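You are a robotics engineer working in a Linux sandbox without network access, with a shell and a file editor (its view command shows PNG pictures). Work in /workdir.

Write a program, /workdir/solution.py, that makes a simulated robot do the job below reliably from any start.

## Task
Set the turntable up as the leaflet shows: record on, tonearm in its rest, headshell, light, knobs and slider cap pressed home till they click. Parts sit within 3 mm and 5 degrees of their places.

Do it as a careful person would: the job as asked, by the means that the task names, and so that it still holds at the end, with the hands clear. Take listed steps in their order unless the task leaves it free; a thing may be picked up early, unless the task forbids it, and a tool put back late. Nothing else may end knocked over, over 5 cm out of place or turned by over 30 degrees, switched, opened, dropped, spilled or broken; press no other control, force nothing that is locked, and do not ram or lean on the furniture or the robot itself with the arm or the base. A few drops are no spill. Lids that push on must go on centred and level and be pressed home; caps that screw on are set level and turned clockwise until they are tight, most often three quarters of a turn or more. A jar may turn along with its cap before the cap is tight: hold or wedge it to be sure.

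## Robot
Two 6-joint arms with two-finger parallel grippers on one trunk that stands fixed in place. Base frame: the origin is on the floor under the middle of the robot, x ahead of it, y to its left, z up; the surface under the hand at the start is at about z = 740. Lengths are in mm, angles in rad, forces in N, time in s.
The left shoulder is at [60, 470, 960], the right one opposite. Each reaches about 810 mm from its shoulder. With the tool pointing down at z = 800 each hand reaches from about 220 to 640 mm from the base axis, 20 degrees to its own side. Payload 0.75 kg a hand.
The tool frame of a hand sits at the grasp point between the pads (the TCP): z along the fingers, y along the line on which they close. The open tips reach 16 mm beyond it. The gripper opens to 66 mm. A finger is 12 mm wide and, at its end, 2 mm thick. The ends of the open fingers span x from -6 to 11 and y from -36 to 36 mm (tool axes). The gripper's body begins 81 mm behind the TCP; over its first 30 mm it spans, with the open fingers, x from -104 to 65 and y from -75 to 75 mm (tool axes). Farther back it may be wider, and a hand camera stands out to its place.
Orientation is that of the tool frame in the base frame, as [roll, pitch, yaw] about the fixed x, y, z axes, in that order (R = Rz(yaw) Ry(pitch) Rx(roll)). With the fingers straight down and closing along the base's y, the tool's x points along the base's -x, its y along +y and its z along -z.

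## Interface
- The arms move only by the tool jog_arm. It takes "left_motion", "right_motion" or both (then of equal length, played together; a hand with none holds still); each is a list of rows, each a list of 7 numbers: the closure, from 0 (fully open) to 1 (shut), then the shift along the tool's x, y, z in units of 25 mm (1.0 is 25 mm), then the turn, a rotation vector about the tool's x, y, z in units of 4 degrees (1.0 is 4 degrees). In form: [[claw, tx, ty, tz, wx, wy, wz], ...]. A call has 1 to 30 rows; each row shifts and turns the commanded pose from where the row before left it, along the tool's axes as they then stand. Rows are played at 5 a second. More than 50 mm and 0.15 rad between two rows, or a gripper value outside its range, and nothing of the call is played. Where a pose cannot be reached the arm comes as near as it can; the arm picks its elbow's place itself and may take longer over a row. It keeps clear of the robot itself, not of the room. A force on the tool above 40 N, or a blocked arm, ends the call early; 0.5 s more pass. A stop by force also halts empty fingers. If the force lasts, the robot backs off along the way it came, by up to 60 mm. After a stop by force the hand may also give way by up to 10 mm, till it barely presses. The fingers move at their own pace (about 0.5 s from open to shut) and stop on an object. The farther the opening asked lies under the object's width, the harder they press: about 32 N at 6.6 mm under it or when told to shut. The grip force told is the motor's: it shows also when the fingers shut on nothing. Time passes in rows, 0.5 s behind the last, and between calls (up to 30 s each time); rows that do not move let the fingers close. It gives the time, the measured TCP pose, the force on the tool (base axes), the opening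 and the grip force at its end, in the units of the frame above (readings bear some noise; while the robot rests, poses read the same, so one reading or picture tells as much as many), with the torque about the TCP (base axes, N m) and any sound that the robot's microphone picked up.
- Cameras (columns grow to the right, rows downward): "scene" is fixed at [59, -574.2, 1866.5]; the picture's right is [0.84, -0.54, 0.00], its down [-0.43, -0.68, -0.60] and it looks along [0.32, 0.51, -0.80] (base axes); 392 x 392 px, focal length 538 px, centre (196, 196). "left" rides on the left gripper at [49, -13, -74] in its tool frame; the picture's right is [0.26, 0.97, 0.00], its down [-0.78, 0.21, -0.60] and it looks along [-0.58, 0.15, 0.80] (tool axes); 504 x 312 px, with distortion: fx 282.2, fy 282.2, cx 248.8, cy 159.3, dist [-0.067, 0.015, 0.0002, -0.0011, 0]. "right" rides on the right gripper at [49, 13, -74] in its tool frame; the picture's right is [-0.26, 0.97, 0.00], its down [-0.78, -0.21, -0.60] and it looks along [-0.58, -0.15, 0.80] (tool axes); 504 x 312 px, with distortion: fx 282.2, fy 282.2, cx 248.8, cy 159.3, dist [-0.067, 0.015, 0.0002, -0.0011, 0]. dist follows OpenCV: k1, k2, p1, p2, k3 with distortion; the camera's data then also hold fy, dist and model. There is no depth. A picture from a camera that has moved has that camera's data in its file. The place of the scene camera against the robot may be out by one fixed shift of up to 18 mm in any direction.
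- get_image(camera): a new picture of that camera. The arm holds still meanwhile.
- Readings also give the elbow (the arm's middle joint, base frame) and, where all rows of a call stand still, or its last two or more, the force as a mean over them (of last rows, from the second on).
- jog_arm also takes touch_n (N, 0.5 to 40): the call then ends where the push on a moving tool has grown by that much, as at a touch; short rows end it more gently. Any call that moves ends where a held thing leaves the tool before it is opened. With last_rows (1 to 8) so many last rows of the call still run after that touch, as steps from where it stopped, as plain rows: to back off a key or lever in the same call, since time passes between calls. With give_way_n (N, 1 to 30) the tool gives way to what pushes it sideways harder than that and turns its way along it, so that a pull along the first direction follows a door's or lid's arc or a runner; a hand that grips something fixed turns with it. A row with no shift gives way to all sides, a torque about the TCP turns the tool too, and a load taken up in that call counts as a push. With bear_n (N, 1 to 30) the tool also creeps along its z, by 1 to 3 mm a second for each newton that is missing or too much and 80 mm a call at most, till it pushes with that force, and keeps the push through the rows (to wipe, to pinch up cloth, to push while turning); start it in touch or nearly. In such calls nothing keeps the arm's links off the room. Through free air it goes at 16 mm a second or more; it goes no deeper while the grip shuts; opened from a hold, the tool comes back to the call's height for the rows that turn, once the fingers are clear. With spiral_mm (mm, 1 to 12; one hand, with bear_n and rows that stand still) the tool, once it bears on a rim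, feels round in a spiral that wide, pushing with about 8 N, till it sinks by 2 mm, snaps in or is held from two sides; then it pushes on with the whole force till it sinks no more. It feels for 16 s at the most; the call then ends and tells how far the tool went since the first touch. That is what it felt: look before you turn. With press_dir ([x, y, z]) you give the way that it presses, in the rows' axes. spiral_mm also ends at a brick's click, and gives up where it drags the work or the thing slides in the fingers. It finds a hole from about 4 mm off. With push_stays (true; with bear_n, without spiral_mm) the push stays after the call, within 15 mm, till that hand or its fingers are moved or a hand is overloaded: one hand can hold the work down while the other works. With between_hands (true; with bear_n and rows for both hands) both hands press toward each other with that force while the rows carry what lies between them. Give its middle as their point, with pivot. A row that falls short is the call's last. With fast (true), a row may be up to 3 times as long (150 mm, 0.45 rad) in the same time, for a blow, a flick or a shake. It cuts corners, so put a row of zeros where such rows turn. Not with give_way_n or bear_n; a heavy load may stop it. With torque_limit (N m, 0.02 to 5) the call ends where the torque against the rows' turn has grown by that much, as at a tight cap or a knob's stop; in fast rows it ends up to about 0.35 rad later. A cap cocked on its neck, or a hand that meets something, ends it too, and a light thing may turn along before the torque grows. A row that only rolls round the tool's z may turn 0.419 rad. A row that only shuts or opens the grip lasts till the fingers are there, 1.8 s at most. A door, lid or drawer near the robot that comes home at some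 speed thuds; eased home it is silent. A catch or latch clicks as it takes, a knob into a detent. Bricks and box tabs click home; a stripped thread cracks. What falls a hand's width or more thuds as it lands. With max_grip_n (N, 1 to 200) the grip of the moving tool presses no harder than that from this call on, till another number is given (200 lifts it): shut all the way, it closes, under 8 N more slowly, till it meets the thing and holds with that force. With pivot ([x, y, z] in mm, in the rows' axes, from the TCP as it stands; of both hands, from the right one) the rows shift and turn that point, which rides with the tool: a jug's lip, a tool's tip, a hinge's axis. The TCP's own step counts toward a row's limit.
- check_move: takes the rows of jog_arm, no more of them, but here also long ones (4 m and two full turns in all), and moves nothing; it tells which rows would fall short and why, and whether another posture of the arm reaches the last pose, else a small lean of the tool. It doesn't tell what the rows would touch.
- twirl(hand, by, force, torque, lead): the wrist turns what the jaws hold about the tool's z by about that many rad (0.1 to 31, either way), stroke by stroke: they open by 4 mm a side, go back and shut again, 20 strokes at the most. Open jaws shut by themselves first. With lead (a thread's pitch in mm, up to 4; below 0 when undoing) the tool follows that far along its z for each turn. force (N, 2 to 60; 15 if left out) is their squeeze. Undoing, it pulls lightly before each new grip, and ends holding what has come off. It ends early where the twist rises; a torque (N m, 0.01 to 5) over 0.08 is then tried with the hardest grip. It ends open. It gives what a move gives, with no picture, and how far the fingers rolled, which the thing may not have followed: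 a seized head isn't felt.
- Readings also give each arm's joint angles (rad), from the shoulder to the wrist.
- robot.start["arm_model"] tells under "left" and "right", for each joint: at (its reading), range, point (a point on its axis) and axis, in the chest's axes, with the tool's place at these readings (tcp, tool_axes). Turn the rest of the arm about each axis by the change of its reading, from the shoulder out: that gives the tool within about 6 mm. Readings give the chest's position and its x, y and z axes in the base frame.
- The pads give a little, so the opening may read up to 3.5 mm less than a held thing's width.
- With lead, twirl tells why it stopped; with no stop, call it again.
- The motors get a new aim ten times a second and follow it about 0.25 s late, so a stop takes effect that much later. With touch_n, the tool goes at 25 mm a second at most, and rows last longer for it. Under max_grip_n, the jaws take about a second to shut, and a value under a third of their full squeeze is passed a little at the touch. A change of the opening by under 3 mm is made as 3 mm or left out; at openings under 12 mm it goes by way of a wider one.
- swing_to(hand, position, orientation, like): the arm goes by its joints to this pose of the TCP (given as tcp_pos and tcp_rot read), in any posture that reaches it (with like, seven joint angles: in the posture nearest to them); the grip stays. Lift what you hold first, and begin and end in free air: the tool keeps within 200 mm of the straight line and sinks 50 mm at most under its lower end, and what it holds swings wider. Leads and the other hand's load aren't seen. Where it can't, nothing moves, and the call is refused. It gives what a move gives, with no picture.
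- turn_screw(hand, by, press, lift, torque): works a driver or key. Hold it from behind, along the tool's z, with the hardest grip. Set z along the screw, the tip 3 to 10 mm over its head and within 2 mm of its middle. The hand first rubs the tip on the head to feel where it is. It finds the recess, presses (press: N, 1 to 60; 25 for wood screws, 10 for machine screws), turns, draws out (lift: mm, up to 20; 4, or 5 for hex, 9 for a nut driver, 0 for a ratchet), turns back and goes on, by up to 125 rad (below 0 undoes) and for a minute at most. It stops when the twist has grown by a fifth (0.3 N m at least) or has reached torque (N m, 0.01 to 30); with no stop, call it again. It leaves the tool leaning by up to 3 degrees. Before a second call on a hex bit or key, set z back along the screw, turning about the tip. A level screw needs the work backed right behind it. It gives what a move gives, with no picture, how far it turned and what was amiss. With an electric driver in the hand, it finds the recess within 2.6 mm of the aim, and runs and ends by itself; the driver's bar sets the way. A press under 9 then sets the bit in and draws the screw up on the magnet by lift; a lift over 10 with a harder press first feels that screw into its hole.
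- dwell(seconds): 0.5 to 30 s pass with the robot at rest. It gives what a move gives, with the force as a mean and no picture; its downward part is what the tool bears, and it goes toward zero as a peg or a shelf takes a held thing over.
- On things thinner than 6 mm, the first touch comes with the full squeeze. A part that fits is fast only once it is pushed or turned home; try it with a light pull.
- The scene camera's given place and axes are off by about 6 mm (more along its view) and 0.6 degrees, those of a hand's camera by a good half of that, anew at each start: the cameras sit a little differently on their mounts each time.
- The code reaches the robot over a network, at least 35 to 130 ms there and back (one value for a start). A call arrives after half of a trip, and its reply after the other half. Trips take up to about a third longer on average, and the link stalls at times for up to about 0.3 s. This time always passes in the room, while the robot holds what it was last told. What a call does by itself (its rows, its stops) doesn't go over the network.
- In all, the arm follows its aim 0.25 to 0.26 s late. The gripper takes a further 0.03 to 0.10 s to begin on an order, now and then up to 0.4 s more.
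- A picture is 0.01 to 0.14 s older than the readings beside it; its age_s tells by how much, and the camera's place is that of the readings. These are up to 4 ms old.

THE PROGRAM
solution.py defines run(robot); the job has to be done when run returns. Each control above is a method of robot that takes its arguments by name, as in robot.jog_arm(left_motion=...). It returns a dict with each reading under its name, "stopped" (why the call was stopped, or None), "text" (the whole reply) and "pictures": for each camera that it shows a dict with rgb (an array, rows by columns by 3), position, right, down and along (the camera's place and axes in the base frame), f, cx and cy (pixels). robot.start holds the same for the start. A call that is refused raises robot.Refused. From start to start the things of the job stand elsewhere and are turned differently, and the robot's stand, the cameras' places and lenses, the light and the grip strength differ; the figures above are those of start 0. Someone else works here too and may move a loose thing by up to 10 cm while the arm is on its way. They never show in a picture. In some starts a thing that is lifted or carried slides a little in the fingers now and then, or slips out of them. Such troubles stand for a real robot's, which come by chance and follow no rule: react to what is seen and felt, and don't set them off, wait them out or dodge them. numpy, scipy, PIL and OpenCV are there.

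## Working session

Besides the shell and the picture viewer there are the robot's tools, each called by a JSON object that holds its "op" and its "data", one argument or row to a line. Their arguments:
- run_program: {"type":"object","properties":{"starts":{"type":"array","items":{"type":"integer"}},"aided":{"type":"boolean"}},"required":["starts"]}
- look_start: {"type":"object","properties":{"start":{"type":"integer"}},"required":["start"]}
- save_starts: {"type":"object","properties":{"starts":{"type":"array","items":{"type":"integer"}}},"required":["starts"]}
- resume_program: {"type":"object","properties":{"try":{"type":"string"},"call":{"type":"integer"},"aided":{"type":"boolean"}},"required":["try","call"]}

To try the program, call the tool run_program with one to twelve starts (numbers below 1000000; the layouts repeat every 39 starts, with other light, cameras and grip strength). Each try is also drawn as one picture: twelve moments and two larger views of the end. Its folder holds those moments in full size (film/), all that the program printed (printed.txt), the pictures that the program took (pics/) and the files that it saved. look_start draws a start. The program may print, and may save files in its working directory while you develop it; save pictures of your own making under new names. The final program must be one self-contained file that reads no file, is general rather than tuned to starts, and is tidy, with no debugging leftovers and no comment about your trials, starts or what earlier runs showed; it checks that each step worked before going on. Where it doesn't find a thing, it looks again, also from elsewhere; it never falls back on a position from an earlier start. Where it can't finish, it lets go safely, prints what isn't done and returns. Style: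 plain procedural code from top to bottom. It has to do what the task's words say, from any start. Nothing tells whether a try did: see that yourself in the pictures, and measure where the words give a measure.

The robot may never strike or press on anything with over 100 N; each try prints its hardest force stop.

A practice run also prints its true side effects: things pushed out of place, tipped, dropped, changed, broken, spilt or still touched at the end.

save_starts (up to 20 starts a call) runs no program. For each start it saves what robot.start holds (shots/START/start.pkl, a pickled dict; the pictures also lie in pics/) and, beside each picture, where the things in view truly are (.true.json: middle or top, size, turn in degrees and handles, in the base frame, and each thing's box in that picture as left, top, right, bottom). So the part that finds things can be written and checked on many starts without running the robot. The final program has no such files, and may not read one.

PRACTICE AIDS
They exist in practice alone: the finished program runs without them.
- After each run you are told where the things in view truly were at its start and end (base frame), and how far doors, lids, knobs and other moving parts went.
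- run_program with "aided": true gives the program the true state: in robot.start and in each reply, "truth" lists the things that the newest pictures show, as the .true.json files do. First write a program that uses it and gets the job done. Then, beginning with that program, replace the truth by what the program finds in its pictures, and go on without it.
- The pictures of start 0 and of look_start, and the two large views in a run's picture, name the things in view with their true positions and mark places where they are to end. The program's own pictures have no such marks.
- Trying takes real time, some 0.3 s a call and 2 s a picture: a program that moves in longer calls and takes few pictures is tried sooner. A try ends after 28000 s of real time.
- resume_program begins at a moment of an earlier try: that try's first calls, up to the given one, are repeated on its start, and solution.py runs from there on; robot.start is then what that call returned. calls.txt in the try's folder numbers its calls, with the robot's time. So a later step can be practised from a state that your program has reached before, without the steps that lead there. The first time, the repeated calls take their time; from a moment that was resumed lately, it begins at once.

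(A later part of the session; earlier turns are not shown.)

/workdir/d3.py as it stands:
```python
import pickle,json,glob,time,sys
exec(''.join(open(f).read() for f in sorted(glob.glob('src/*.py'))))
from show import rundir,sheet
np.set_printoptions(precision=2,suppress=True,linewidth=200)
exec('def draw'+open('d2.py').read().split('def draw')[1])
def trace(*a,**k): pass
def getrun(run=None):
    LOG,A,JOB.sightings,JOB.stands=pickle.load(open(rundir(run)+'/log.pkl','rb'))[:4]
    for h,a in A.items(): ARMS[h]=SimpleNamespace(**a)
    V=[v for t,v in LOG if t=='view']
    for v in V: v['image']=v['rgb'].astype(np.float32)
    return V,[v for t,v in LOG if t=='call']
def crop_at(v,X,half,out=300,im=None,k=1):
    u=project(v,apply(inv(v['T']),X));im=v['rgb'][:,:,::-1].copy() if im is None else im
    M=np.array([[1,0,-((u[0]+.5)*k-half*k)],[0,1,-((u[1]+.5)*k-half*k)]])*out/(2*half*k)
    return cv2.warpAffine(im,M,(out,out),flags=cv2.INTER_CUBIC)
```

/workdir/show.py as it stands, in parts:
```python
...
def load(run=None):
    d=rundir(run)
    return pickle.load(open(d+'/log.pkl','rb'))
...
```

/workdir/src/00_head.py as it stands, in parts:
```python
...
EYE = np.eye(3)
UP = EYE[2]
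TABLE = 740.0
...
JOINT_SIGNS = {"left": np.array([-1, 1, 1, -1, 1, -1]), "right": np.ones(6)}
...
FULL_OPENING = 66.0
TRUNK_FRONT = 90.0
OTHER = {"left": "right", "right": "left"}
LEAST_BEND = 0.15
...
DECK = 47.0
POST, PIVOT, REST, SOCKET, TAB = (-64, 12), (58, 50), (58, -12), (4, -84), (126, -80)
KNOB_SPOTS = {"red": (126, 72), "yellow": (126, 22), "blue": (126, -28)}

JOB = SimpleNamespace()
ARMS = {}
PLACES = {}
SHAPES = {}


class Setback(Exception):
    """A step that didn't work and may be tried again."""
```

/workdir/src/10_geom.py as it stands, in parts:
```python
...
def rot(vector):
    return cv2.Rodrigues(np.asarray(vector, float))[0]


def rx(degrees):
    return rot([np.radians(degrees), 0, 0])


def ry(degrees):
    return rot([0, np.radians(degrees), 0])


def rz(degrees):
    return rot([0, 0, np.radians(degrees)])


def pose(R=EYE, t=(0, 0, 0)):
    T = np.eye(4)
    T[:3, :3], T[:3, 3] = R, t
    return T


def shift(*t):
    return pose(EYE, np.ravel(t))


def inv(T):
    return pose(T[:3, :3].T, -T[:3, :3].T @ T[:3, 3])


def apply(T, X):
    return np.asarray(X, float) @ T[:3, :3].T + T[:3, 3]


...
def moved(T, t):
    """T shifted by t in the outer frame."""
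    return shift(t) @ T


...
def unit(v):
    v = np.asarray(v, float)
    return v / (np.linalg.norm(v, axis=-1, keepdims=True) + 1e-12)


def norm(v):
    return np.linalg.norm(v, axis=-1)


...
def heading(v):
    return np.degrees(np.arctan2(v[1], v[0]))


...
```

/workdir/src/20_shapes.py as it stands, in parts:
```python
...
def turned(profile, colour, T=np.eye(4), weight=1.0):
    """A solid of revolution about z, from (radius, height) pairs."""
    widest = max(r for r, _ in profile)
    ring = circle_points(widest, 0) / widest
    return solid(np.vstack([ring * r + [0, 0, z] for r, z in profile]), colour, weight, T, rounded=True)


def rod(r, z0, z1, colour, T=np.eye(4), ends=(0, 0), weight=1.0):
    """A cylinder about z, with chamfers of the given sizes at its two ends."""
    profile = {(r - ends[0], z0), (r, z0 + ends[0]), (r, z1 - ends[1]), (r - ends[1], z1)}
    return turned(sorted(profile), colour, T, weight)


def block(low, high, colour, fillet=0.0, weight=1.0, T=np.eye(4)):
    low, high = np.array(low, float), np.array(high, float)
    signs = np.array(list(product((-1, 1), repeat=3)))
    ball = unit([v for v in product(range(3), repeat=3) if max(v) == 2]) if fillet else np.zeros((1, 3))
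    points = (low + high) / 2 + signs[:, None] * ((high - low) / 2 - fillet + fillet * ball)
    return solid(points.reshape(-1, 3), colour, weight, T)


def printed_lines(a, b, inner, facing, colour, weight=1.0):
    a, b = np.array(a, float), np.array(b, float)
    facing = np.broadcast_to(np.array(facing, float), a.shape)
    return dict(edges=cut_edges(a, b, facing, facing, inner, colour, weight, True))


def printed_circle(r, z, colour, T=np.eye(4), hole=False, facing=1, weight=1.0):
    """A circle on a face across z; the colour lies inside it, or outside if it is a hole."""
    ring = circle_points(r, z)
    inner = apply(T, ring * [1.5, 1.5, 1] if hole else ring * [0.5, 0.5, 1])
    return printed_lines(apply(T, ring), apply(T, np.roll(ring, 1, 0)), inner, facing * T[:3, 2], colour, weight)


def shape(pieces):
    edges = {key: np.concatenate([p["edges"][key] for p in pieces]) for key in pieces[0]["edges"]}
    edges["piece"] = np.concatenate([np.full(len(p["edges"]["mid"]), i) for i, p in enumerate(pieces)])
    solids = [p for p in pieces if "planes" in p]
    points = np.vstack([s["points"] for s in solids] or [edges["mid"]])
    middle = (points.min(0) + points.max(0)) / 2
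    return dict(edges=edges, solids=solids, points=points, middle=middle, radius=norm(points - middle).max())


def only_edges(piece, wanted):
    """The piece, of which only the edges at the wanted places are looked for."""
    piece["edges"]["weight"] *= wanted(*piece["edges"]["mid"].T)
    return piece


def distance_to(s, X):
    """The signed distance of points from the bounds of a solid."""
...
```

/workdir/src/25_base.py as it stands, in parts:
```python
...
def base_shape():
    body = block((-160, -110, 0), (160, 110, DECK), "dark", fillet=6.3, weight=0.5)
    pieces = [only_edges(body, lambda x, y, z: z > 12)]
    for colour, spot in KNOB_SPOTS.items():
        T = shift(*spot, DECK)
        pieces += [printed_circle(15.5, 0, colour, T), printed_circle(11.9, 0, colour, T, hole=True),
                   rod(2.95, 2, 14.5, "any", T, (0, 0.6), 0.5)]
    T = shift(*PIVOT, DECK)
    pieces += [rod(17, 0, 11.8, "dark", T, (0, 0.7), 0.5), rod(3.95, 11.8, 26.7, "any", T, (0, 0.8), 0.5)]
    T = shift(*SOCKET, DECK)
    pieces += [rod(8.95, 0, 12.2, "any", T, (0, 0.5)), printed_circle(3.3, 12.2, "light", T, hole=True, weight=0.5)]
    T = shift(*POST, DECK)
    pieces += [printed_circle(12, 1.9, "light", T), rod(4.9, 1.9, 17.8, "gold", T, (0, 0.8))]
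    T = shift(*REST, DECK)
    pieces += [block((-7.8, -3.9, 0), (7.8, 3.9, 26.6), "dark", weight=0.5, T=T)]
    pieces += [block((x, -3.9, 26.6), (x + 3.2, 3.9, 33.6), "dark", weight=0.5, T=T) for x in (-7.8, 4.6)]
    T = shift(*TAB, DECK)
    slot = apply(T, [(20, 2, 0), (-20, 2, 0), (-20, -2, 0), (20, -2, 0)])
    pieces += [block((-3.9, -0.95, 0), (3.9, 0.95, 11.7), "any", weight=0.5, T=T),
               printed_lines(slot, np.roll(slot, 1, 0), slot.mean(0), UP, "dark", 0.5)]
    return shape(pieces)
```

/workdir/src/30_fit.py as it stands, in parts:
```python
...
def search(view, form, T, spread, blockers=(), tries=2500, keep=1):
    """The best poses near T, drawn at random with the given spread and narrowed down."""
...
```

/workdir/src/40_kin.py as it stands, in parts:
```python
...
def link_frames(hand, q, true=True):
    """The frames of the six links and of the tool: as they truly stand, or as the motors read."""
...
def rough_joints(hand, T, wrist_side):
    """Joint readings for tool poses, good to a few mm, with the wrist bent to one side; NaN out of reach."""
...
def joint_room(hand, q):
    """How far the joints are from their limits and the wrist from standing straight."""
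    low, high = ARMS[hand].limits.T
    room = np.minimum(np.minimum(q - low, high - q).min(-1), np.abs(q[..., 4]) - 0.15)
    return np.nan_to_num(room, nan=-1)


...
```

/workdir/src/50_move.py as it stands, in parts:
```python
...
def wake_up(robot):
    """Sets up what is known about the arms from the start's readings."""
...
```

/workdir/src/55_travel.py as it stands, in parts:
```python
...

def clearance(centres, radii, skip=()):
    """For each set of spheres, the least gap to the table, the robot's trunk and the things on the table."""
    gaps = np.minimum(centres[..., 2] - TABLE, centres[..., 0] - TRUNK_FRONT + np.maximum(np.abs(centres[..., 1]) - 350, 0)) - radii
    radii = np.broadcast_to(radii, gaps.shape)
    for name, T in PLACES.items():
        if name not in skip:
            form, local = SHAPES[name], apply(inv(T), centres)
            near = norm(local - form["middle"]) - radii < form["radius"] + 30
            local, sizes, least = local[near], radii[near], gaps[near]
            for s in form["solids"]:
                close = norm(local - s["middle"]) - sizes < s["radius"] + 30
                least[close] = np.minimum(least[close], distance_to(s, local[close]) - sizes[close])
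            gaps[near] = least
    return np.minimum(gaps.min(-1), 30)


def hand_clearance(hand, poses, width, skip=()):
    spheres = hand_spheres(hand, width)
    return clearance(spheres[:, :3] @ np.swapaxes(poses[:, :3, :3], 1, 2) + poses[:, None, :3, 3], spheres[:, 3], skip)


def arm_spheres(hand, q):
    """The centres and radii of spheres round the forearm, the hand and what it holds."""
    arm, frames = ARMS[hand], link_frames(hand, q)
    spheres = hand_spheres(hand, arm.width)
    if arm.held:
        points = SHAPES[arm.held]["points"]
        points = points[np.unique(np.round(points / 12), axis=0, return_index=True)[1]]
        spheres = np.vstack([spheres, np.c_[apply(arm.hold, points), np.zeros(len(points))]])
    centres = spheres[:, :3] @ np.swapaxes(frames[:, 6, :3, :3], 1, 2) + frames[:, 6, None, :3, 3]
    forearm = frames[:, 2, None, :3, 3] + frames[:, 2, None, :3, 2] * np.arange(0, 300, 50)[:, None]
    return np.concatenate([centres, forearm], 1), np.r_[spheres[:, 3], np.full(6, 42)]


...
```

View /workdir/v/a.png

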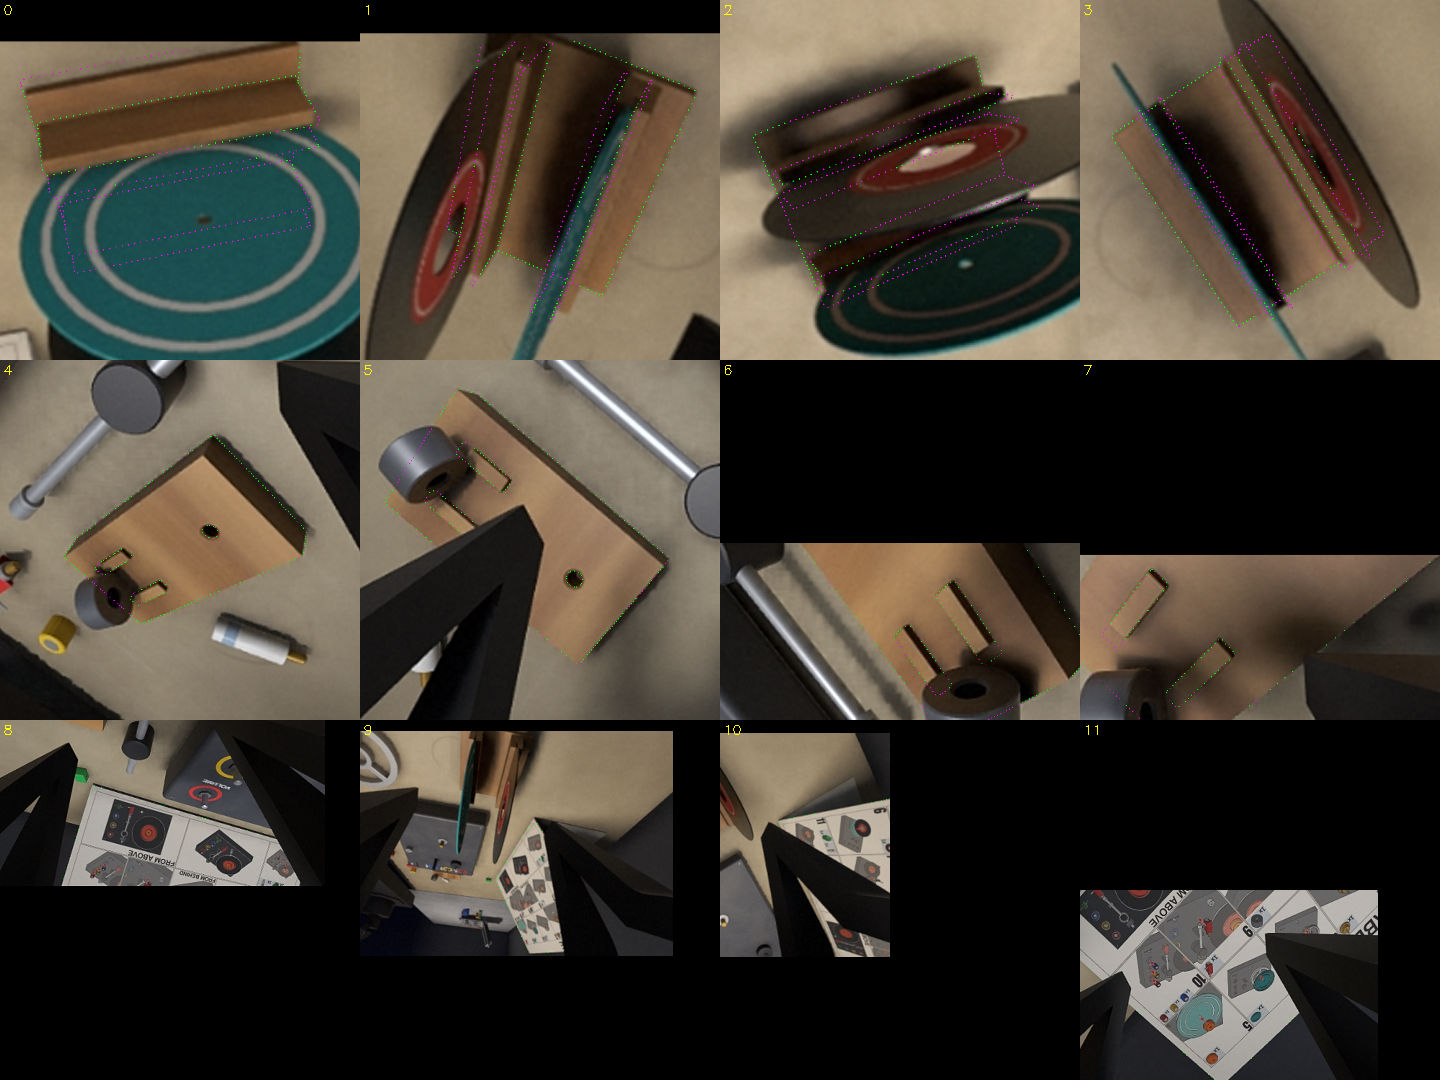

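```bash
cd /workdir; cat >> src/20_shapes.py <<'E'
E
python - <<'E'
s=open('/workdir/src/20_shapes.py').read()
s=s.replace('''def shape(pieces):''','''def printed_box(half_x, half_y, z, colour, T=np.eye(4), facing=1, weight=1.0):
    corners = apply(T, [(half_x, half_y, z), (-half_x, half_y, z), (-half_x, -half_y, z), (half_x, -half_y, z)])
    return printed_lines(corners, np.roll(corners, 1, 0), corners.mean(0), facing * T[:3, 2], colour, weight)


def shape(pieces):''')
open('/workdir/src/20_shapes.py','w').write(s)
s=open('/workdir/src/25_base.py').read()
s=s.replace('''    slot = apply(T, [(20, 2, 0), (-20, 2, 0), (-20, -2, 0), (20, -2, 0)])
''','').replace('''               printed_lines(slot, np.roll(slot, 1, 0), slot.mean(0), UP, "dark", 0.5)]''','''               printed_box(20, 2, 0, "dark", T, weight=0.5)]''')
s=s.rstrip('\n')+'''


def bystander_shapes():
    """The things that stay where they are."""
    rack = [block((-70, -55, 0), (70, 55, 8), "wood")]
    rack += [block((-70, y - 3, 8), (70, y + 3, 40), "wood") for y in (-35, -23, 23, 35)]
    tray = [block((-30, -55, 0), (30, 55, 16), "wood"), printed_circle(3.5, 16, "dark", shift(0, 30, 0))]
    tray += [block((x, -37, 16), (x + 5.7, -15, 19.5), "any", weight=0.5) for x in (-15.7, 10)]
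    leaflet = [block((-210, 0, 0), (210, 3, 302), "light", T=shift(0, -98, 3) @ pose(rx(-29))),
               block((-190, 20, 0), (190, 96, 190), "any", weight=0)]
    return {"rack": shape(rack), "tray": shape(tray), "leaflet": shape(leaflet)}


'''
open('/workdir/src/25_base.py','w').write(s)
s=open('/workdir/src/00_head.py').read()
s=s.replace('''SHAPES = {}
''','''SHAPES = {}
PARTS = {}
''').replace('''TRUNK_FRONT = 90.0
''','''TIP = np.array([2.9, 0, 16])
STANDOFF = 42.0
TRUNK_FRONT = 90.0
''')
open('/workdir/src/00_head.py','w').write(s)
E
cat > src/27_parts.py <<'E'
# ---------------------------------------------------------------- the parts
# Each part's frame has z up as the part is to sit; the counterweight's z is its bore.

def grips(point, closing, approach, width, reach, tilts=range(-180, 180, 15), sides=(1, -1), cost=0.0):
    """Ways to hold a part at a point: the fingertips reach so far beyond it, tilted about the closing line."""
    found = []
    for tilt, side in product(tilts, sides):
        y, z = side * unit(closing), rot(unit(closing) * np.radians(tilt)) @ approach
        R = np.c_[np.cross(y, z), y, z]
        found.append((pose(R, point - R @ (TIP - [0, 0, reach])), width, cost, np.array(point, float)))
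    return found


def add_part(name, pieces, holds, seat, engaged, way=-UP, order=1, flips=False, rests=(EYE,), clicks=False):
    """Notes a part. It looks the same after 1 / order of a turn about z, and is pushed home the given way."""
    form = SHAPES[name] = shape(pieces)
    turns = [pose(rz(360 * k / order)) for k in range(order)]
    turns += [T @ shift(form["middle"]) @ pose(rx(180)) @ shift(-form["middle"]) for T in turns if flips]
    tools, widths, costs, points = map(np.array, zip(*holds))
    PARTS[name] = SimpleNamespace(
        holds=tools, widths=widths, costs=costs, points=points, turns=np.array(turns), round=order > 6, seat=seat,
        engaged=engaged, way=np.array(way, float), clicks=clicks,
        rests=[pose(R, [0, 0, -(form["points"] @ R[2]).min()]) for R in rests])


def platter_pieces():
    pieces = [dict(edges=only_edges(rod(75, 0, 14.7, "steel"), lambda x, y, z: z < 14)["edges"])]
    for inner, outer, count in ((62, 75, 24), (19.4, 27.7, 12)):
        pieces += [printed_circle(outer, 15, "steel"), printed_circle(inner, 15, "steel", hole=True)]
        half = inner * np.tan(np.pi / count)
        pieces += [block((inner, -half, 0), (outer - 0.6, half, 15), "steel", weight=0, T=pose(rz(360 * k / count)))
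                   for k in range(count)]
    return pieces + [only_edges(block((27, -5.4, 0), (62.5, 5.4, 14.8), "steel", T=pose(rz(angle))),
                                lambda x, y, z: np.abs(np.hypot(x, y) - 45) < 16) for angle in (0, 120, 240)]


def disc_pieces(radius, colour, circles):
    return [rod(radius, 0, 2, colour)] + [printed_circle(r, z, ink, hole=hole, facing=z - 1)
                                          for r, ink, hole in circles for z in (0, 2)]


def describe_parts():
    """The parts in the leaflet's order."""
    X, Y, down, lengthwise = EYE[0], EYE[1], -UP, pose(rx(-90))
    post, tube = shift(*POST, DECK + 2), shift(*PIVOT, DECK + 31.5)
    upright = range(-60, 61, 15)

    add_part("hub", [rod(26, 0, 4, "gold"), rod(17.9, 4, 19, "any", ends=(0, 0.6)), printed_circle(17.3, 19, "any"),
                     rod(3.5, 19, 41.5, "steel", ends=(0, 0.6))],
             grips((0, 0, 13), Y, down, 36, 6, sides=[1]), post, 16, order=24)
    add_part("platter", platter_pieces(), grips((0, 0, 9), Y, down, 55.4, 6, range(-15, 46, 15)),
             post @ shift(0, 0, 4), 38, order=3, flips=True)
    PARTS["platter"].round = True
    add_part("slipmat", disc_pieces(83.7, "teal", [(3.6, "teal", True), (50, "light", True), (54.8, "light", False),
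                                                   (70.3, "light", True), (75, "light", False)]),
             grips((76, 0, 1), UP, -X, 2, 7, [0], [1]), post @ shift(0, 0, 19), 23, order=36, flips=True, rests=())
    add_part("adapter", [turned([(18.4, 0), (18.7, 0.3), (18.7, 11), (15.8, 16)], "orange"),
                         printed_circle(15.8, 16, "any"), printed_circle(3.6, 16, "any", hole=True),
                         printed_circle(3.6, 0, "any", hole=True, facing=-1)],
             grips((0, 0, 8), Y, down, 37.4, 4, sides=[1]), post @ shift(0, 0, 21), 21, order=24)
    add_part("record", disc_pieces(87.4, "dark", [(19.3, "red", True), (44, "red", False)]),
             grips((79.5, 0, 1), UP, -X, 2, 7, [0], [1]), post @ shift(0, 0, 21), 21, order=36, flips=True, rests=())

    T = shift(0, 0, 19.5) @ lengthwise
    add_part("tonearm", [rod(14, 0, 27.3, "dark", ends=(0.7, 0.7)), rod(4, -85, -13.4, "steel", T),
                         rod(6.2, -100, -85, "steel", T, (0.3, 0.3)), rod(4.45, 13.4, 49, "steel", T, (0, 0.5))],
             [hold for turn in (0, -25, 25) for hold in
              grips((0, 0, 16), rz(turn) @ X, down, 28, 8, upright, cost=abs(turn) / 40)],
             shift(*PIVOT, DECK + 12), 15)
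    add_part("counterweight", [rod(14, -8, 8, "any", ends=(0.6, 0.6))] +
             [printed_circle(4.5, 8 * side, "dark", facing=side) for side in (1, -1)],
             grips((0, 0, 0), Y, X, 28, 5, range(-90, 91, 15), [1]), tube @ shift(0, 28, 0) @ lengthwise, 29, way=-Y,
             order=24, flips=True)
    add_part("headshell", [block((-9, -46.2, 2), (9, -6.2, 4.3), "red"), block((-7.8, -41.7, -12.5), (7.8, -11.2, 2), "red"),
                           rod(5.55, -6.2, 0, "steel", lengthwise), rod(3, 0, 9.9, "gold", lengthwise, (0, 0.5)),
                           block((9, -40, 3.8), (21.5, -36.7, 4.8), "steel")],
             grips((0, -21, -1), X, down, 18, 6, upright), tube @ shift(0, -100, 0), 10, way=Y, clicks=True)

    for colour, spot in KNOB_SPOTS.items():
        add_part(colour + " knob", [rod(10.55, 0, 18.8, colour, ends=(0, 0.7)), printed_circle(6.6, 19, "light")],
                 grips((0, 0, 11.5), Y, down, 21, 6, sides=[1]), shift(*spot, DECK + 2), 12.5, order=24, clicks=True)
    add_part("cap", [block((-7.2, -11.1, 0), (7.2, 11.1, 17), "green", 2.2), printed_box(1.1, 9.1, 17, "light"),
                     printed_box(4.6, 1.25, 0, "dark", facing=-1)],
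             grips((0, 0, 9.5), Y, down, 22, 3, sides=[1]) + grips((0, 0, 10), X, down, 14.4, 4, sides=[1]) +
             grips((0, 0, 8.5), UP, X, 17, 3), shift(*TAB, DECK + 2), 10, order=2, rests=(EYE, ry(90)), clicks=True)
    add_part("light", [rod(6.85, 0, 40, "steel", ends=(0.5, 0.7)), rod(3, -10.8, 0, "gold", ends=(0.5, 0)),
                       dict(edges=only_edges(rod(6.9, 27.2, 34.3, "blue"), lambda x, y, z: np.abs(z - 30.7) > 3)["edges"])],
             grips((0, 0, 22), Y, down, 13.7, 2.5, sides=[1]) + grips((0, 0, 14.6), UP, X, 51, 2.5, [0], cost=1.5),
             shift(*SOCKET, DECK + 12.2), 11, order=24, rests=(ry(90),), clicks=True)


E
cat > src/70_plan.py <<'E'
# ---------------------------------------------------------------- choosing hands and holds

def opening_for(width):
    return min(FULL_OPENING, width + 17)


def seat_poses(name):
    """Poses in which a part may be brought to its seat. A disc comes in a little aslant and is let go above it."""
    part, seat = PARTS[name], PLACES["base"] @ PARTS[name].seat
    if name in DISC_DROPS:
        return np.array([seat @ pose(rz(turn)) @ shift(0, 0, DISC_DROPS[name]) @ pose(ry(-slant)) @ part.turns[flip]
                         for turn in range(0, 360, 10) for slant in (3, 6) for flip in (0, 36)])
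    if name == "platter":
        return np.array([seat @ pose(rz(turn)) @ T for turn in range(0, 120, 15) for T in part.turns])
    return seat @ part.turns


def list_stances(name, poses, leave):
    """For each hand and hold, all ways to have a part in one of the poses and to take it away by leave."""
    part = PARTS[name]
    tools = poses[None] @ part.holds[:, None]
    lean = np.degrees(np.arccos(np.clip(-tools[..., 2, 2], -1, 1)))
    wrist = tools[..., 2, 3] - 97 * tools[..., 2, 2] - 60 * np.abs(tools[..., 2, 1])
    hold, turn = np.nonzero((lean < 95) & (wrist > TABLE + 10))
    tools, lean = tools[hold, turn], lean[hold, turn]
    extra = (lean / 50) ** 2 + (0 if name in DISC_DROPS else 4 * tools[:, 2, 1] ** 2)
    found = []
    for (h, hand), side in product(enumerate(ARMS), (1, -1)):
        q = np.array([rough_joints(hand, T, side) for T in (tools, tools @ shift(0, 0, -STANDOFF), shift(leave) @ tools)])
        room = joint_room(hand, q).min(0) - (np.ptp(q, axis=0).max(1) > 0.7)
        bend = (q[..., 2] * JOINT_SIGNS[hand][2]).min(0)
        cost = extra + 2 * np.exp(-np.maximum(room, 0) / 0.12) + 2.5 * np.exp((0.35 - bend) / 0.3) + 0.25 * np.abs(q[0, :, 3])
        found += [(h, hold[k], cost[k], tools[k], q[1, k], q[2, k]) for k in np.flatnonzero(room > 0.03)]
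    keys = ("hand", "hold", "cost", "tool", "back", "away")
    stances = {key: np.array([row[i] for row in found]) for i, key in enumerate(keys)}
    return SimpleNamespace(**stances, checked=np.zeros(len(found), bool), poses=poses, leave=leave)


def check_stance(name, stances, k):
    """Adds to a stance's cost for passing close to other things."""
    hand, T = list(ARMS)[stances.hand[k]], stances.tool[k]
    path = np.array([T @ shift(0, 0, -back) for back in (0, 12, 26, STANDOFF)] + [moved(T, stances.leave)])
    gap = hand_clearance(hand, path, opening_for(PARTS[name].widths[stances.hold[k]]), [name]).min()
    gap = min(gap, clearance(forearm_centres(link_frames(hand, stances.back[k][None])), FOREARM_RADIUS)[0])
    stances.cost[k] += 3 * np.exp(-gap / 2) if gap > 0.5 else np.inf
    stances.checked[k] = True


def cheapest_by_hold(name, stances):
    costs = np.full((2, len(PARTS[name].holds)), np.inf)
    if len(stances.cost):
        np.minimum.at(costs, (stances.hand, stances.hold), stances.cost)
    return costs


def free_spots(name):
    """A few spots spread over the table at which a part can be set down."""
    size = SHAPES[name]["radius"]
    grid = np.array([(x, y, TABLE + 12) for x in range(250, 520, 15) for y in range(-345, 346, 15)], float)
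    gaps = clearance(grid[:, None], np.array([size]) + 8, [name], table=False)
    spots = []
    for aim in ((300, 0), (330, 130), (330, -130), (360, 260), (360, -260), (450, 240), (450, -240)):
        k = np.argmin(norm(grid[:, :2] - aim) - 5 * gaps + 1000 * (gaps < 5))
        if gaps[k] >= 5 and all(norm(grid[k, :2] - other[:2]) > 50 for other in spots):
            spots.append(grid[k] * [1, 1, 0] + [0, 0, TABLE])
    return spots


def staging_poses(name):
    middle = SHAPES[name]["middle"]
    for spot, rest in product(free_spots(name), PARTS[name].rests):
        centred = moved(rest, -(rest[:3, :3] @ middle) * [1, 1, 0])
        spins = PARTS[name].round and abs(rest[2, 2]) > 0.9 and name != "platter"
        for turn in range(0, 360, 360 if spins else 30):
            yield pose(rz(turn), spot) @ centred


def best_route(name, stops):
    """The cheapest chain of legs from the first stop to the second, by way of the others."""
    while True:
        costs = np.array([cheapest_by_hold(name, stop) + PARTS[name].costs / 2 for stop in stops]).reshape(len(stops), -1)
        to_go, routes = np.full(len(stops), np.inf), [[] for _ in stops]
        to_go[1] = 0
        for _ in range(3):
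            ends = (costs + to_go[:, None]).argmin(0)
            total = costs + (costs + to_go[:, None]).min(0) + LEG_COST
            ways = total.argmin(1)
            routes = [[(a, ends[w], w)] + routes[ends[w]] if total[a, w] < to_go[a] else routes[a] for a, w in enumerate(ways)]
            to_go = np.minimum(to_go, total.min(1))
        if not np.isfinite(to_go[0]):
            return np.inf, []
        legs, settled = [], True
        for a, b, way in routes[0]:
            h, hold = divmod(way, len(PARTS[name].holds))
            picks = []
            for stop in (stops[a], stops[b]):
                k = np.argmin(np.where((stop.hand == h) & (stop.hold == hold), stop.cost, np.inf))
                if not stop.checked[k]:
                    check_stance(name, stop, k)
                    settled = False
                picks.append(SimpleNamespace(tool=stop.tool[k], back=stop.back[k], away=stop.away[k], leave=stop.leave))
            legs.append(SimpleNamespace(hand=list(ARMS)[h], hold=hold, start=picks[0], end=picks[1], last=b == 1))
        if settled:
            return to_go[0], legs


def plan_legs(name):
    """How to bring a part to its seat: in one go, or with stops on the table for a new hold or the other hand."""
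    part = PARTS[name]
    lift = UP * (45 if name in DISC_DROPS else 25)
    stops = [list_stances(name, PLACES[name] @ part.turns, lift),
             list_stances(name, seat_poses(name), PLACES["base"][:3, :3] @ part.way * -(part.engaged + HOVER))]
    cost, legs = best_route(name, stops)
    if cost > 2 * LEG_COST + 3:
        cost, legs = best_route(name, stops + [list_stances(name, T @ part.turns, lift) for T in staging_poses(name)])
    trace("plan", name=name, cost=cost, legs=legs)
    if not legs:
        raise Setback(f"no way to bring the {name} to its place")
    return legs


E
python - <<'E'
s=open('/workdir/src/00_head.py').read()
s=s.replace('''
JOB = SimpleNamespace()''','''DISC_DROPS = {"slipmat": 10, "record": 10}
HOVER = 14.0
LEG_COST = 5.0

JOB = SimpleNamespace()''').replace('''TRUNK_FRONT = 90.0
''','''FOREARM_RADIUS = 42.0
TRUNK_FRONT = 90.0
''')
open('/workdir/src/00_head.py','w').write(s)
s=open('/workdir/src/55_travel.py').read()
s=s.replace('''def clearance(centres, radii, skip=()):''','''def clearance(centres, radii, skip=(), table=True):''')
s=s.replace('''    gaps = np.minimum(centres[..., 2] - TABLE, centres[..., 0] - TRUNK_FRONT + np.maximum(np.abs(centres[..., 1]) - 350, 0)) - radii
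''','''    x, y, z = np.moveaxis(centres, -1, 0)
    gaps = np.minimum(z - TABLE * table, x - TRUNK_FRONT + np.maximum(np.abs(y) - 350, 0)) - radii
''')
s=s.replace('''            local, sizes, least = local[near], radii[near], gaps[near]
            for s in form["solids"]:''','''            local, sizes, least = local[near], radii[near], gaps[near]
            for s in form["solids"] if len(local) else ():''')
s=s.replace('''def arm_spheres(hand, q):''','''def forearm_centres(frames):
    return frames[:, 2, None, :3, 3] + frames[:, 2, None, :3, 2] * np.arange(0, 300, 50)[:, None]


def arm_spheres(hand, q):''')
s=s.replace('''    forearm = frames[:, 2, None, :3, 3] + frames[:, 2, None, :3, 2] * np.arange(0, 300, 50)[:, None]
    return np.concatenate([centres, forearm], 1), np.r_[spheres[:, 3], np.full(6, 42)]''','''    return np.concatenate([centres, forearm_centres(frames)], 1), np.r_[spheres[:, 3], np.full(6, FOREARM_RADIUS)]''')
open('/workdir/src/55_travel.py','w').write(s)
E
cat > truthmap.py <<'E'
NAMES={'hub':'spindle hub','platter':'platter','slipmat':'slipmat','adapter':'single adapter','record':'vinyl record','tonearm':'tonearm','counterweight':'counterweight','headshell':'headshell','red knob':'red knob','yellow knob':'yellow knob','blue knob':'blue knob','cap':'slider cap','light':'target light','rack':'record rack','tray':'parts block','leaflet':'leaflet','base':'turntable base'}
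def true_pose(name,t):
    y=t['yaw'];c=np.array(t['centre']);R=rz(y)
    if name in('base','rack','tray','leaflet'): return pose(R,[c[0],c[1],TABLE])
    if name=='platter': R=rz(y+30)
    if t['tilt']>45:
        if name in('slipmat','record','counterweight'): R=rz(y)@rx(90)
        if name=='cap': R=rz(y+90)@rx(90)@rz(90)
        if name=='light': R=rz(y+90)@rx(90)
    m=SHAPES[name]['middle']*([0,1,1] if name=='headshell' else 1)
    T=pose(R,c-R@m)
    low=apply(T,SHAPES[name]['points'])[:,2].min()
    if abs(low-TABLE)<2: T[2,3]+=TABLE-low
    return T
E
cat > p0.py <<'E'
from d3 import *
exec(open('truthmap.py').read())
def load_start(n):
    st=pickle.load(open(f'shots/{n}/start.pkl','rb'));T={}
    for f in glob.glob(f'shots/{n}/pics/*.true.json'):
        for t in json.load(open(f))['things']: T[t['name']]=t
    return st,T
def setup(n):
    st,T=load_start(n);wake_up(SimpleNamespace(start=st))
    if not PARTS: SHAPES['base']=base_shape();SHAPES.update(bystander_shapes());describe_parts()
    for k,v in NAMES.items():
        if v in T: PLACES[k]=true_pose(k,T[v])
    return st,T
if __name__=='__main__':
    import d3
    def tr(tag,name,cost,legs):
        lean=lambda T:np.degrees(np.arccos(-T[2,2]))
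        print('%s %.0f'%(name[:4],cost-LEG_COST*len(legs)),'+'.join('%s%.0f/%.0f'%(l.hand[0].upper(),lean(l.start.tool),lean(l.end.tool)) for l in legs),end=' | ')
    d3.trace=tr
    for n in map(int,sys.argv[1:]):
        setup(n);t0=time.time();print(n,PLACES['base'][:2,3],'%.0f'%heading(PLACES['base'][:3,0]),end=': ')
        for k in PARTS:
            if k in PLACES:
                try: plan_legs(k)
                except Setback as e: pass
            else: print(k,'unseen',end=' | ')
            PLACES[k]=PLACES['base']@PARTS[k].seat
        print('%.0fs'%(time.time()-t0),flush=True)
E
timeout 550 python p0.py 0 5 34 36
```

```text
0 [445.  23.] -89: hub 1 L0/0 | plat 1 L0/0 | slip 3 L0/84 | adapter unseen | reco 4 L20/84 | tone 2 R30/30 | coun 2 R30/33 | head 1 R0/0 | red  1 R15/15 | yell 4 R45/45 | blue 1 R15/15 | cap 5 R0/0+R15/75 | ligh inf  | 4s
5 [554.  22.] 97: hub 3 L45/45 | plat 5 L45/45 | slip 4 L20/84 | adap 5 R30/30 | reco 5 L30/84 | tone 4 R30/30+L15/15 | coun 2 R30/33 | head 5 R0/0+L45/45 | red  1 L0/0 | yell 2 R0/0+L0/0 | blue 2 L30/30 | cap 7 L15/75 | ligh 6 R0/0+L45/45 | 3s
34 [409.  17.] -96: hub 1 L15/15 | plat 1 L0/0 | slip 3 L0/84 | adap 2 L15/15 | reco 4 L10/84 | tone 2 R15/15 | coun 1 R15/21 | head 0 R0/0 | red knob unseen | yell 1 R0/0 | blue 1 R0/0 | cap 4 R15/75 | ligh 4 R30/60 | 2s
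36 [535. -20.] -89: hub 2 L30/30 | plat 3 L30/30 | slip 4 L20/84 | adap 4 L30/30 | reco inf  | tone 2 R30/30 | coun 4 R45/47 | head 1 R0/0 | red  2 R30/30 | yell 1 R15/15 | blue 1 R15/15 | cap 8 R30/30+R30/60 | ligh inf  | 3s
```

```bash
cd /workdir; (timeout 550 python p0.py $(seq 0 19) > v/p1.txt &  timeout 550 python p0.py $(seq 20 38) > v/p2.txt; wait); cat v/p1.txt v/p2.txt | python -c "
import sys,re
for l in sys.stdin:
    h,r=l.split(': ',1)
    out=[p.strip() for p in r.split('|')[:-1] if 'inf' in p or ('unseen' not in p and float(p[5:].split()[0])>=7) or p.count('+')>1]
    print(h,out)
"
```

```text
Traceback (most recent call last):
  File "<string>", line 5, in <module>
    out=[p.strip() for p in r.split('|')[:-1] if 'inf' in p or ('unseen' not in p and float(p[5:].split()[0])>=7) or p.count('+')>1]
                                                                                      ~~~~~^^^^^^^^^^^^^^^^^^
ValueError: could not convert string to float: 'L0/0'
```

```bash
cd /workdir; cat > p0s.py <<'E'
import sys,re
for l in sys.stdin:
    h,r=l.split(': ',1)
    out=[p.strip() for p in r.split('|')[:-1] if 'inf' in p or ('unseen' not in p and float(re.search(r' (\d+) ',p).group(1))>=8) or p.count('+')>1]
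    if out: print(h,out)
E
cat v/p1.txt v/p2.txt | python p0s.py
```

```text
0 [445.  23.] -89 ['ligh inf']
10 [540.  65.] -82 ['coun inf']
11 [541. 132.] -88 ['tone 8 R30/30+L30/30+L30/30', 'coun 10 R60/30+L45/47']
13 [415. -30.] -90 ['yell inf']
19 [415. -16.] -91 ['ligh inf']
21 [500.  20.] -88 ['reco inf']
24 [524. -41.] -90 ['reco inf', 'cap inf']
25 [448.  53.] 92 ['head inf']
26 [583.  12.] -87 ['reco inf', 'coun inf']
27 [405. -25.] -88 ['ligh inf']
29 [519. -30.] -84 ['cap inf']
30 [609. -44.] -87 ['reco inf', 'coun inf']
33 [582. -45.] -92 ['reco inf']
35 [560.  56.] -90 ['reco inf', 'coun inf', 'cap 11 R45/45+R30/60']
36 [535. -20.] -89 ['reco inf', 'cap 8 R30/30+R30/60', 'ligh inf']
37 [470. 117.] -84 ['coun 10 R60/30+L45/45', 'ligh inf']
38 [546. 123.] -98 ['reco inf', 'coun 10 R60/30+L45/47']
```

```bash
cd /workdir; cat > p1.py <<'E'
from p0 import *
def diag(n,name):
    setup(n)
    for k in PARTS:
        if k==name: break
        PLACES[k]=PLACES['base']@PARTS[k].seat
    part=PARTS[name];lift=UP*(45 if name in DISC_DROPS else 25)
    stops=[list_stances(name,PLACES[name]@part.turns,lift),list_stances(name,seat_poses(name),PLACES["base"][:3,:3]@part.way*-(part.engaged+HOVER))]
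    o=[]
    for s in stops:
        for k in range(len(s.cost)): check_stance(name,s,k)
        o.append('%d stances, %d clear, min %.1f'%(len(s.cost),np.isfinite(s.cost).sum(),s.cost.min() if len(s.cost) else np.inf))
    P=PLACES[name];c=apply(P,SHAPES[name]['middle'])
    near={k:round(min(distance_to(s,apply(inv(T),c[None]))[0] for s in SHAPES[k]['solids'])) for k,T in PLACES.items() if k!=name}
    print(n,name,'at',c.round(),'in base',apply(inv(PLACES['base']),c).round(),'z-heading %.0f'%heading(P[:3,2]),'|',o,{k:v for k,v in near.items() if v<70},'leaflet in base',(inv(PLACES['base'])@PLACES['leaflet'])[:2,3].round())
if __name__=='__main__':
  for name,ns in (('record',(21,24,26,30,33,35,36,38)),('counterweight',(10,26,30,35)),('light',(0,19,27,36,37)),('cap',(24,29)),('yellow knob',(13,)),('headshell',(25,))):
    for n in ns: diag(n,name)
E
python p1.py
```

```text
Traceback (most recent call last):
  File "/workdir/p1.py", line 18, in <module>
    for n in ns: diag(n,name)
                 ~~~~^^^^^^^^
  File "/workdir/p1.py", line 15, in diag
    print(n,name,'at',c.round(),'in base',apply(inv(PLACES['base']),c).round(),'z-heading %.0f'%heading(P[:3,2]),'|',o,{k:v for k,v in near.items() if v<70},'leaflet in base',(inv(PLACES['base'])@PLACES['leaflet'])[:2,3].round())
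                                                                                                                                                                                                    ~~~~~~^^^^^^^^^^^
KeyError: 'leaflet'
```

```bash
cd /workdir; sed -i "s/@PLACES\['leaflet'\])/@PLACES.get('leaflet',PLACES['base']))/" p1.py; python p1.py
```

```text
21 record at [632. 301. 835.] in base [-276.  142.   95.] z-heading 154 | ['0 stances, 0 clear, min inf', '170 stances, 54 clear, min 3.4'] {'rack': 55} leaflet in base [0. 0.]
24 record at [681. 236. 835.] in base [-277.  157.   95.] z-heading 176 | ['0 stances, 0 clear, min inf', '167 stances, 57 clear, min 3.5'] {} leaflet in base [0. 0.]
26 record at [666. 320. 835.] in base [-303.   99.   95.] z-heading 176 | ['0 stances, 0 clear, min inf', '133 stances, 50 clear, min 3.4'] {} leaflet in base [0. 0.]
30 record at [670. 281. 835.] in base [-321.   78.   95.] z-heading 174 | ['0 stances, 0 clear, min inf', '124 stances, 42 clear, min 3.5'] {'rack': 55} leaflet in base [0. 0.]
33 record at [647. 271. 835.] in base [-318.   54.   95.] z-heading 171 | ['0 stances, 0 clear, min inf', '134 stances, 40 clear, min 3.5'] {'rack': 55} leaflet in base [0. 0.]
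35 record at [672. 360. 835.] in base [-304.  112.   95.] z-heading 165 | ['0 stances, 0 clear, min inf', '136 stances, 52 clear, min 3.4'] {} leaflet in base [0. 0.]
36 record at [650. 255. 835.] in base [-273.  120.   95.] z-heading 171 | ['0 stances, 0 clear, min inf', '160 stances, 56 clear, min 3.4'] {} leaflet in base [0. 0.]
38 record at [638. 404. 835.] in base [-291.   52.   95.] z-heading 174 | ['0 stances, 0 clear, min inf', '114 stances, 44 clear, min 3.4'] {} leaflet in base [0. 0.]
10 counterweight at [ 488. -221.  770.] in base [276. -91.  30.] z-heading 177 | ['213 stances, 61 clear, min 0.2', '11 stances, 0 clear, min inf'] {'tray': 14} leaflet in base [0. 0.]
26 counterweight at [ 629. -267.  770.] in base [281.  31.  30.] z-heading 171 | ['162 stances, 84 clear, min 0.6', '0 stances, 0 clear, min inf'] {} leaflet in base [0. 0.]
30 counterweight at [ 548. -379.  770.] in base [331. -78.  30.] z-heading -141 | ['216 stances, 55 clear, min 0.2', '0 stances, 0 clear, min inf'] {'tray': 14} leaflet in base [0. 0.]
35 counterweight at [ 558. -274.  770.] in base [330.  -2.  30.] z-heading -169 | ['199 stances, 49 clear, min 0.3', '0 stances, 0 clear, min inf'] {'tray': 14} leaflet in base [0. 0.]
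0 light at [590.  84. 747.] in base [-58. 146.   7.] z-heading 75 | ['58 stances, 0 clear, min inf', '654 stances, 341 clear, min 0.2'] {'base': 36} leaflet in base [0. 0.]
19 light at [574. -64. 747.] in base [ 45. 160.   7.] z-heading -118 | ['74 stances, 0 clear, min inf', '697 stances, 316 clear, min 0.2'] {'base': 50} leaflet in base [0. 0.]
27 light at [562. -57. 747.] in base [ 37. 156.   7.] z-heading -153 | ['96 stances, 0 clear, min inf', '711 stances, 312 clear, min 0.1'] {'base': 46} leaflet in base [0. 0.]
36 light at [ 733. -277.  747.] in base [260. 193.   7.] z-heading -40 | ['14 stances, 0 clear, min inf', '489 stances, 317 clear, min 0.4'] {} leaflet in base [0. 0.]
37 light at [609. -81. 747.] in base [211. 118.   7.] z-heading 178 | ['53 stances, 0 clear, min inf', '570 stances, 301 clear, min 0.1'] {'base': 52} leaflet in base [0. 0.]
24 cap at [ 672. -179.  747.] in base [138. 148.   7.] z-heading -94 | ['28 stances, 0 clear, min inf', '66 stances, 54 clear, min 0.1'] {'base': 38} leaflet in base [0. 0.]
29 cap at [ 679. -190.  747.] in base [176. 142.   7.] z-heading -92 | ['32 stances, 0 clear, min inf', '62 stances, 52 clear, min 0.2'] {'base': 36} leaflet in base [0. 0.]
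13 yellow knob at [560. -95. 749.] in base [ 65. 145.   9.] z-heading 0 | ['144 stances, 0 clear, min inf', '401 stances, 236 clear, min 0.2'] {'base': 35} leaflet in base [0. 0.]
25 headshell at [ 383. -145.  749.] in base [-196.   72.    9.] z-heading -0 | ['26 stances, 0 clear, min inf', '17 stances, 11 clear, min 0.5'] {'base': 36} leaflet in base [0. 0.]
```

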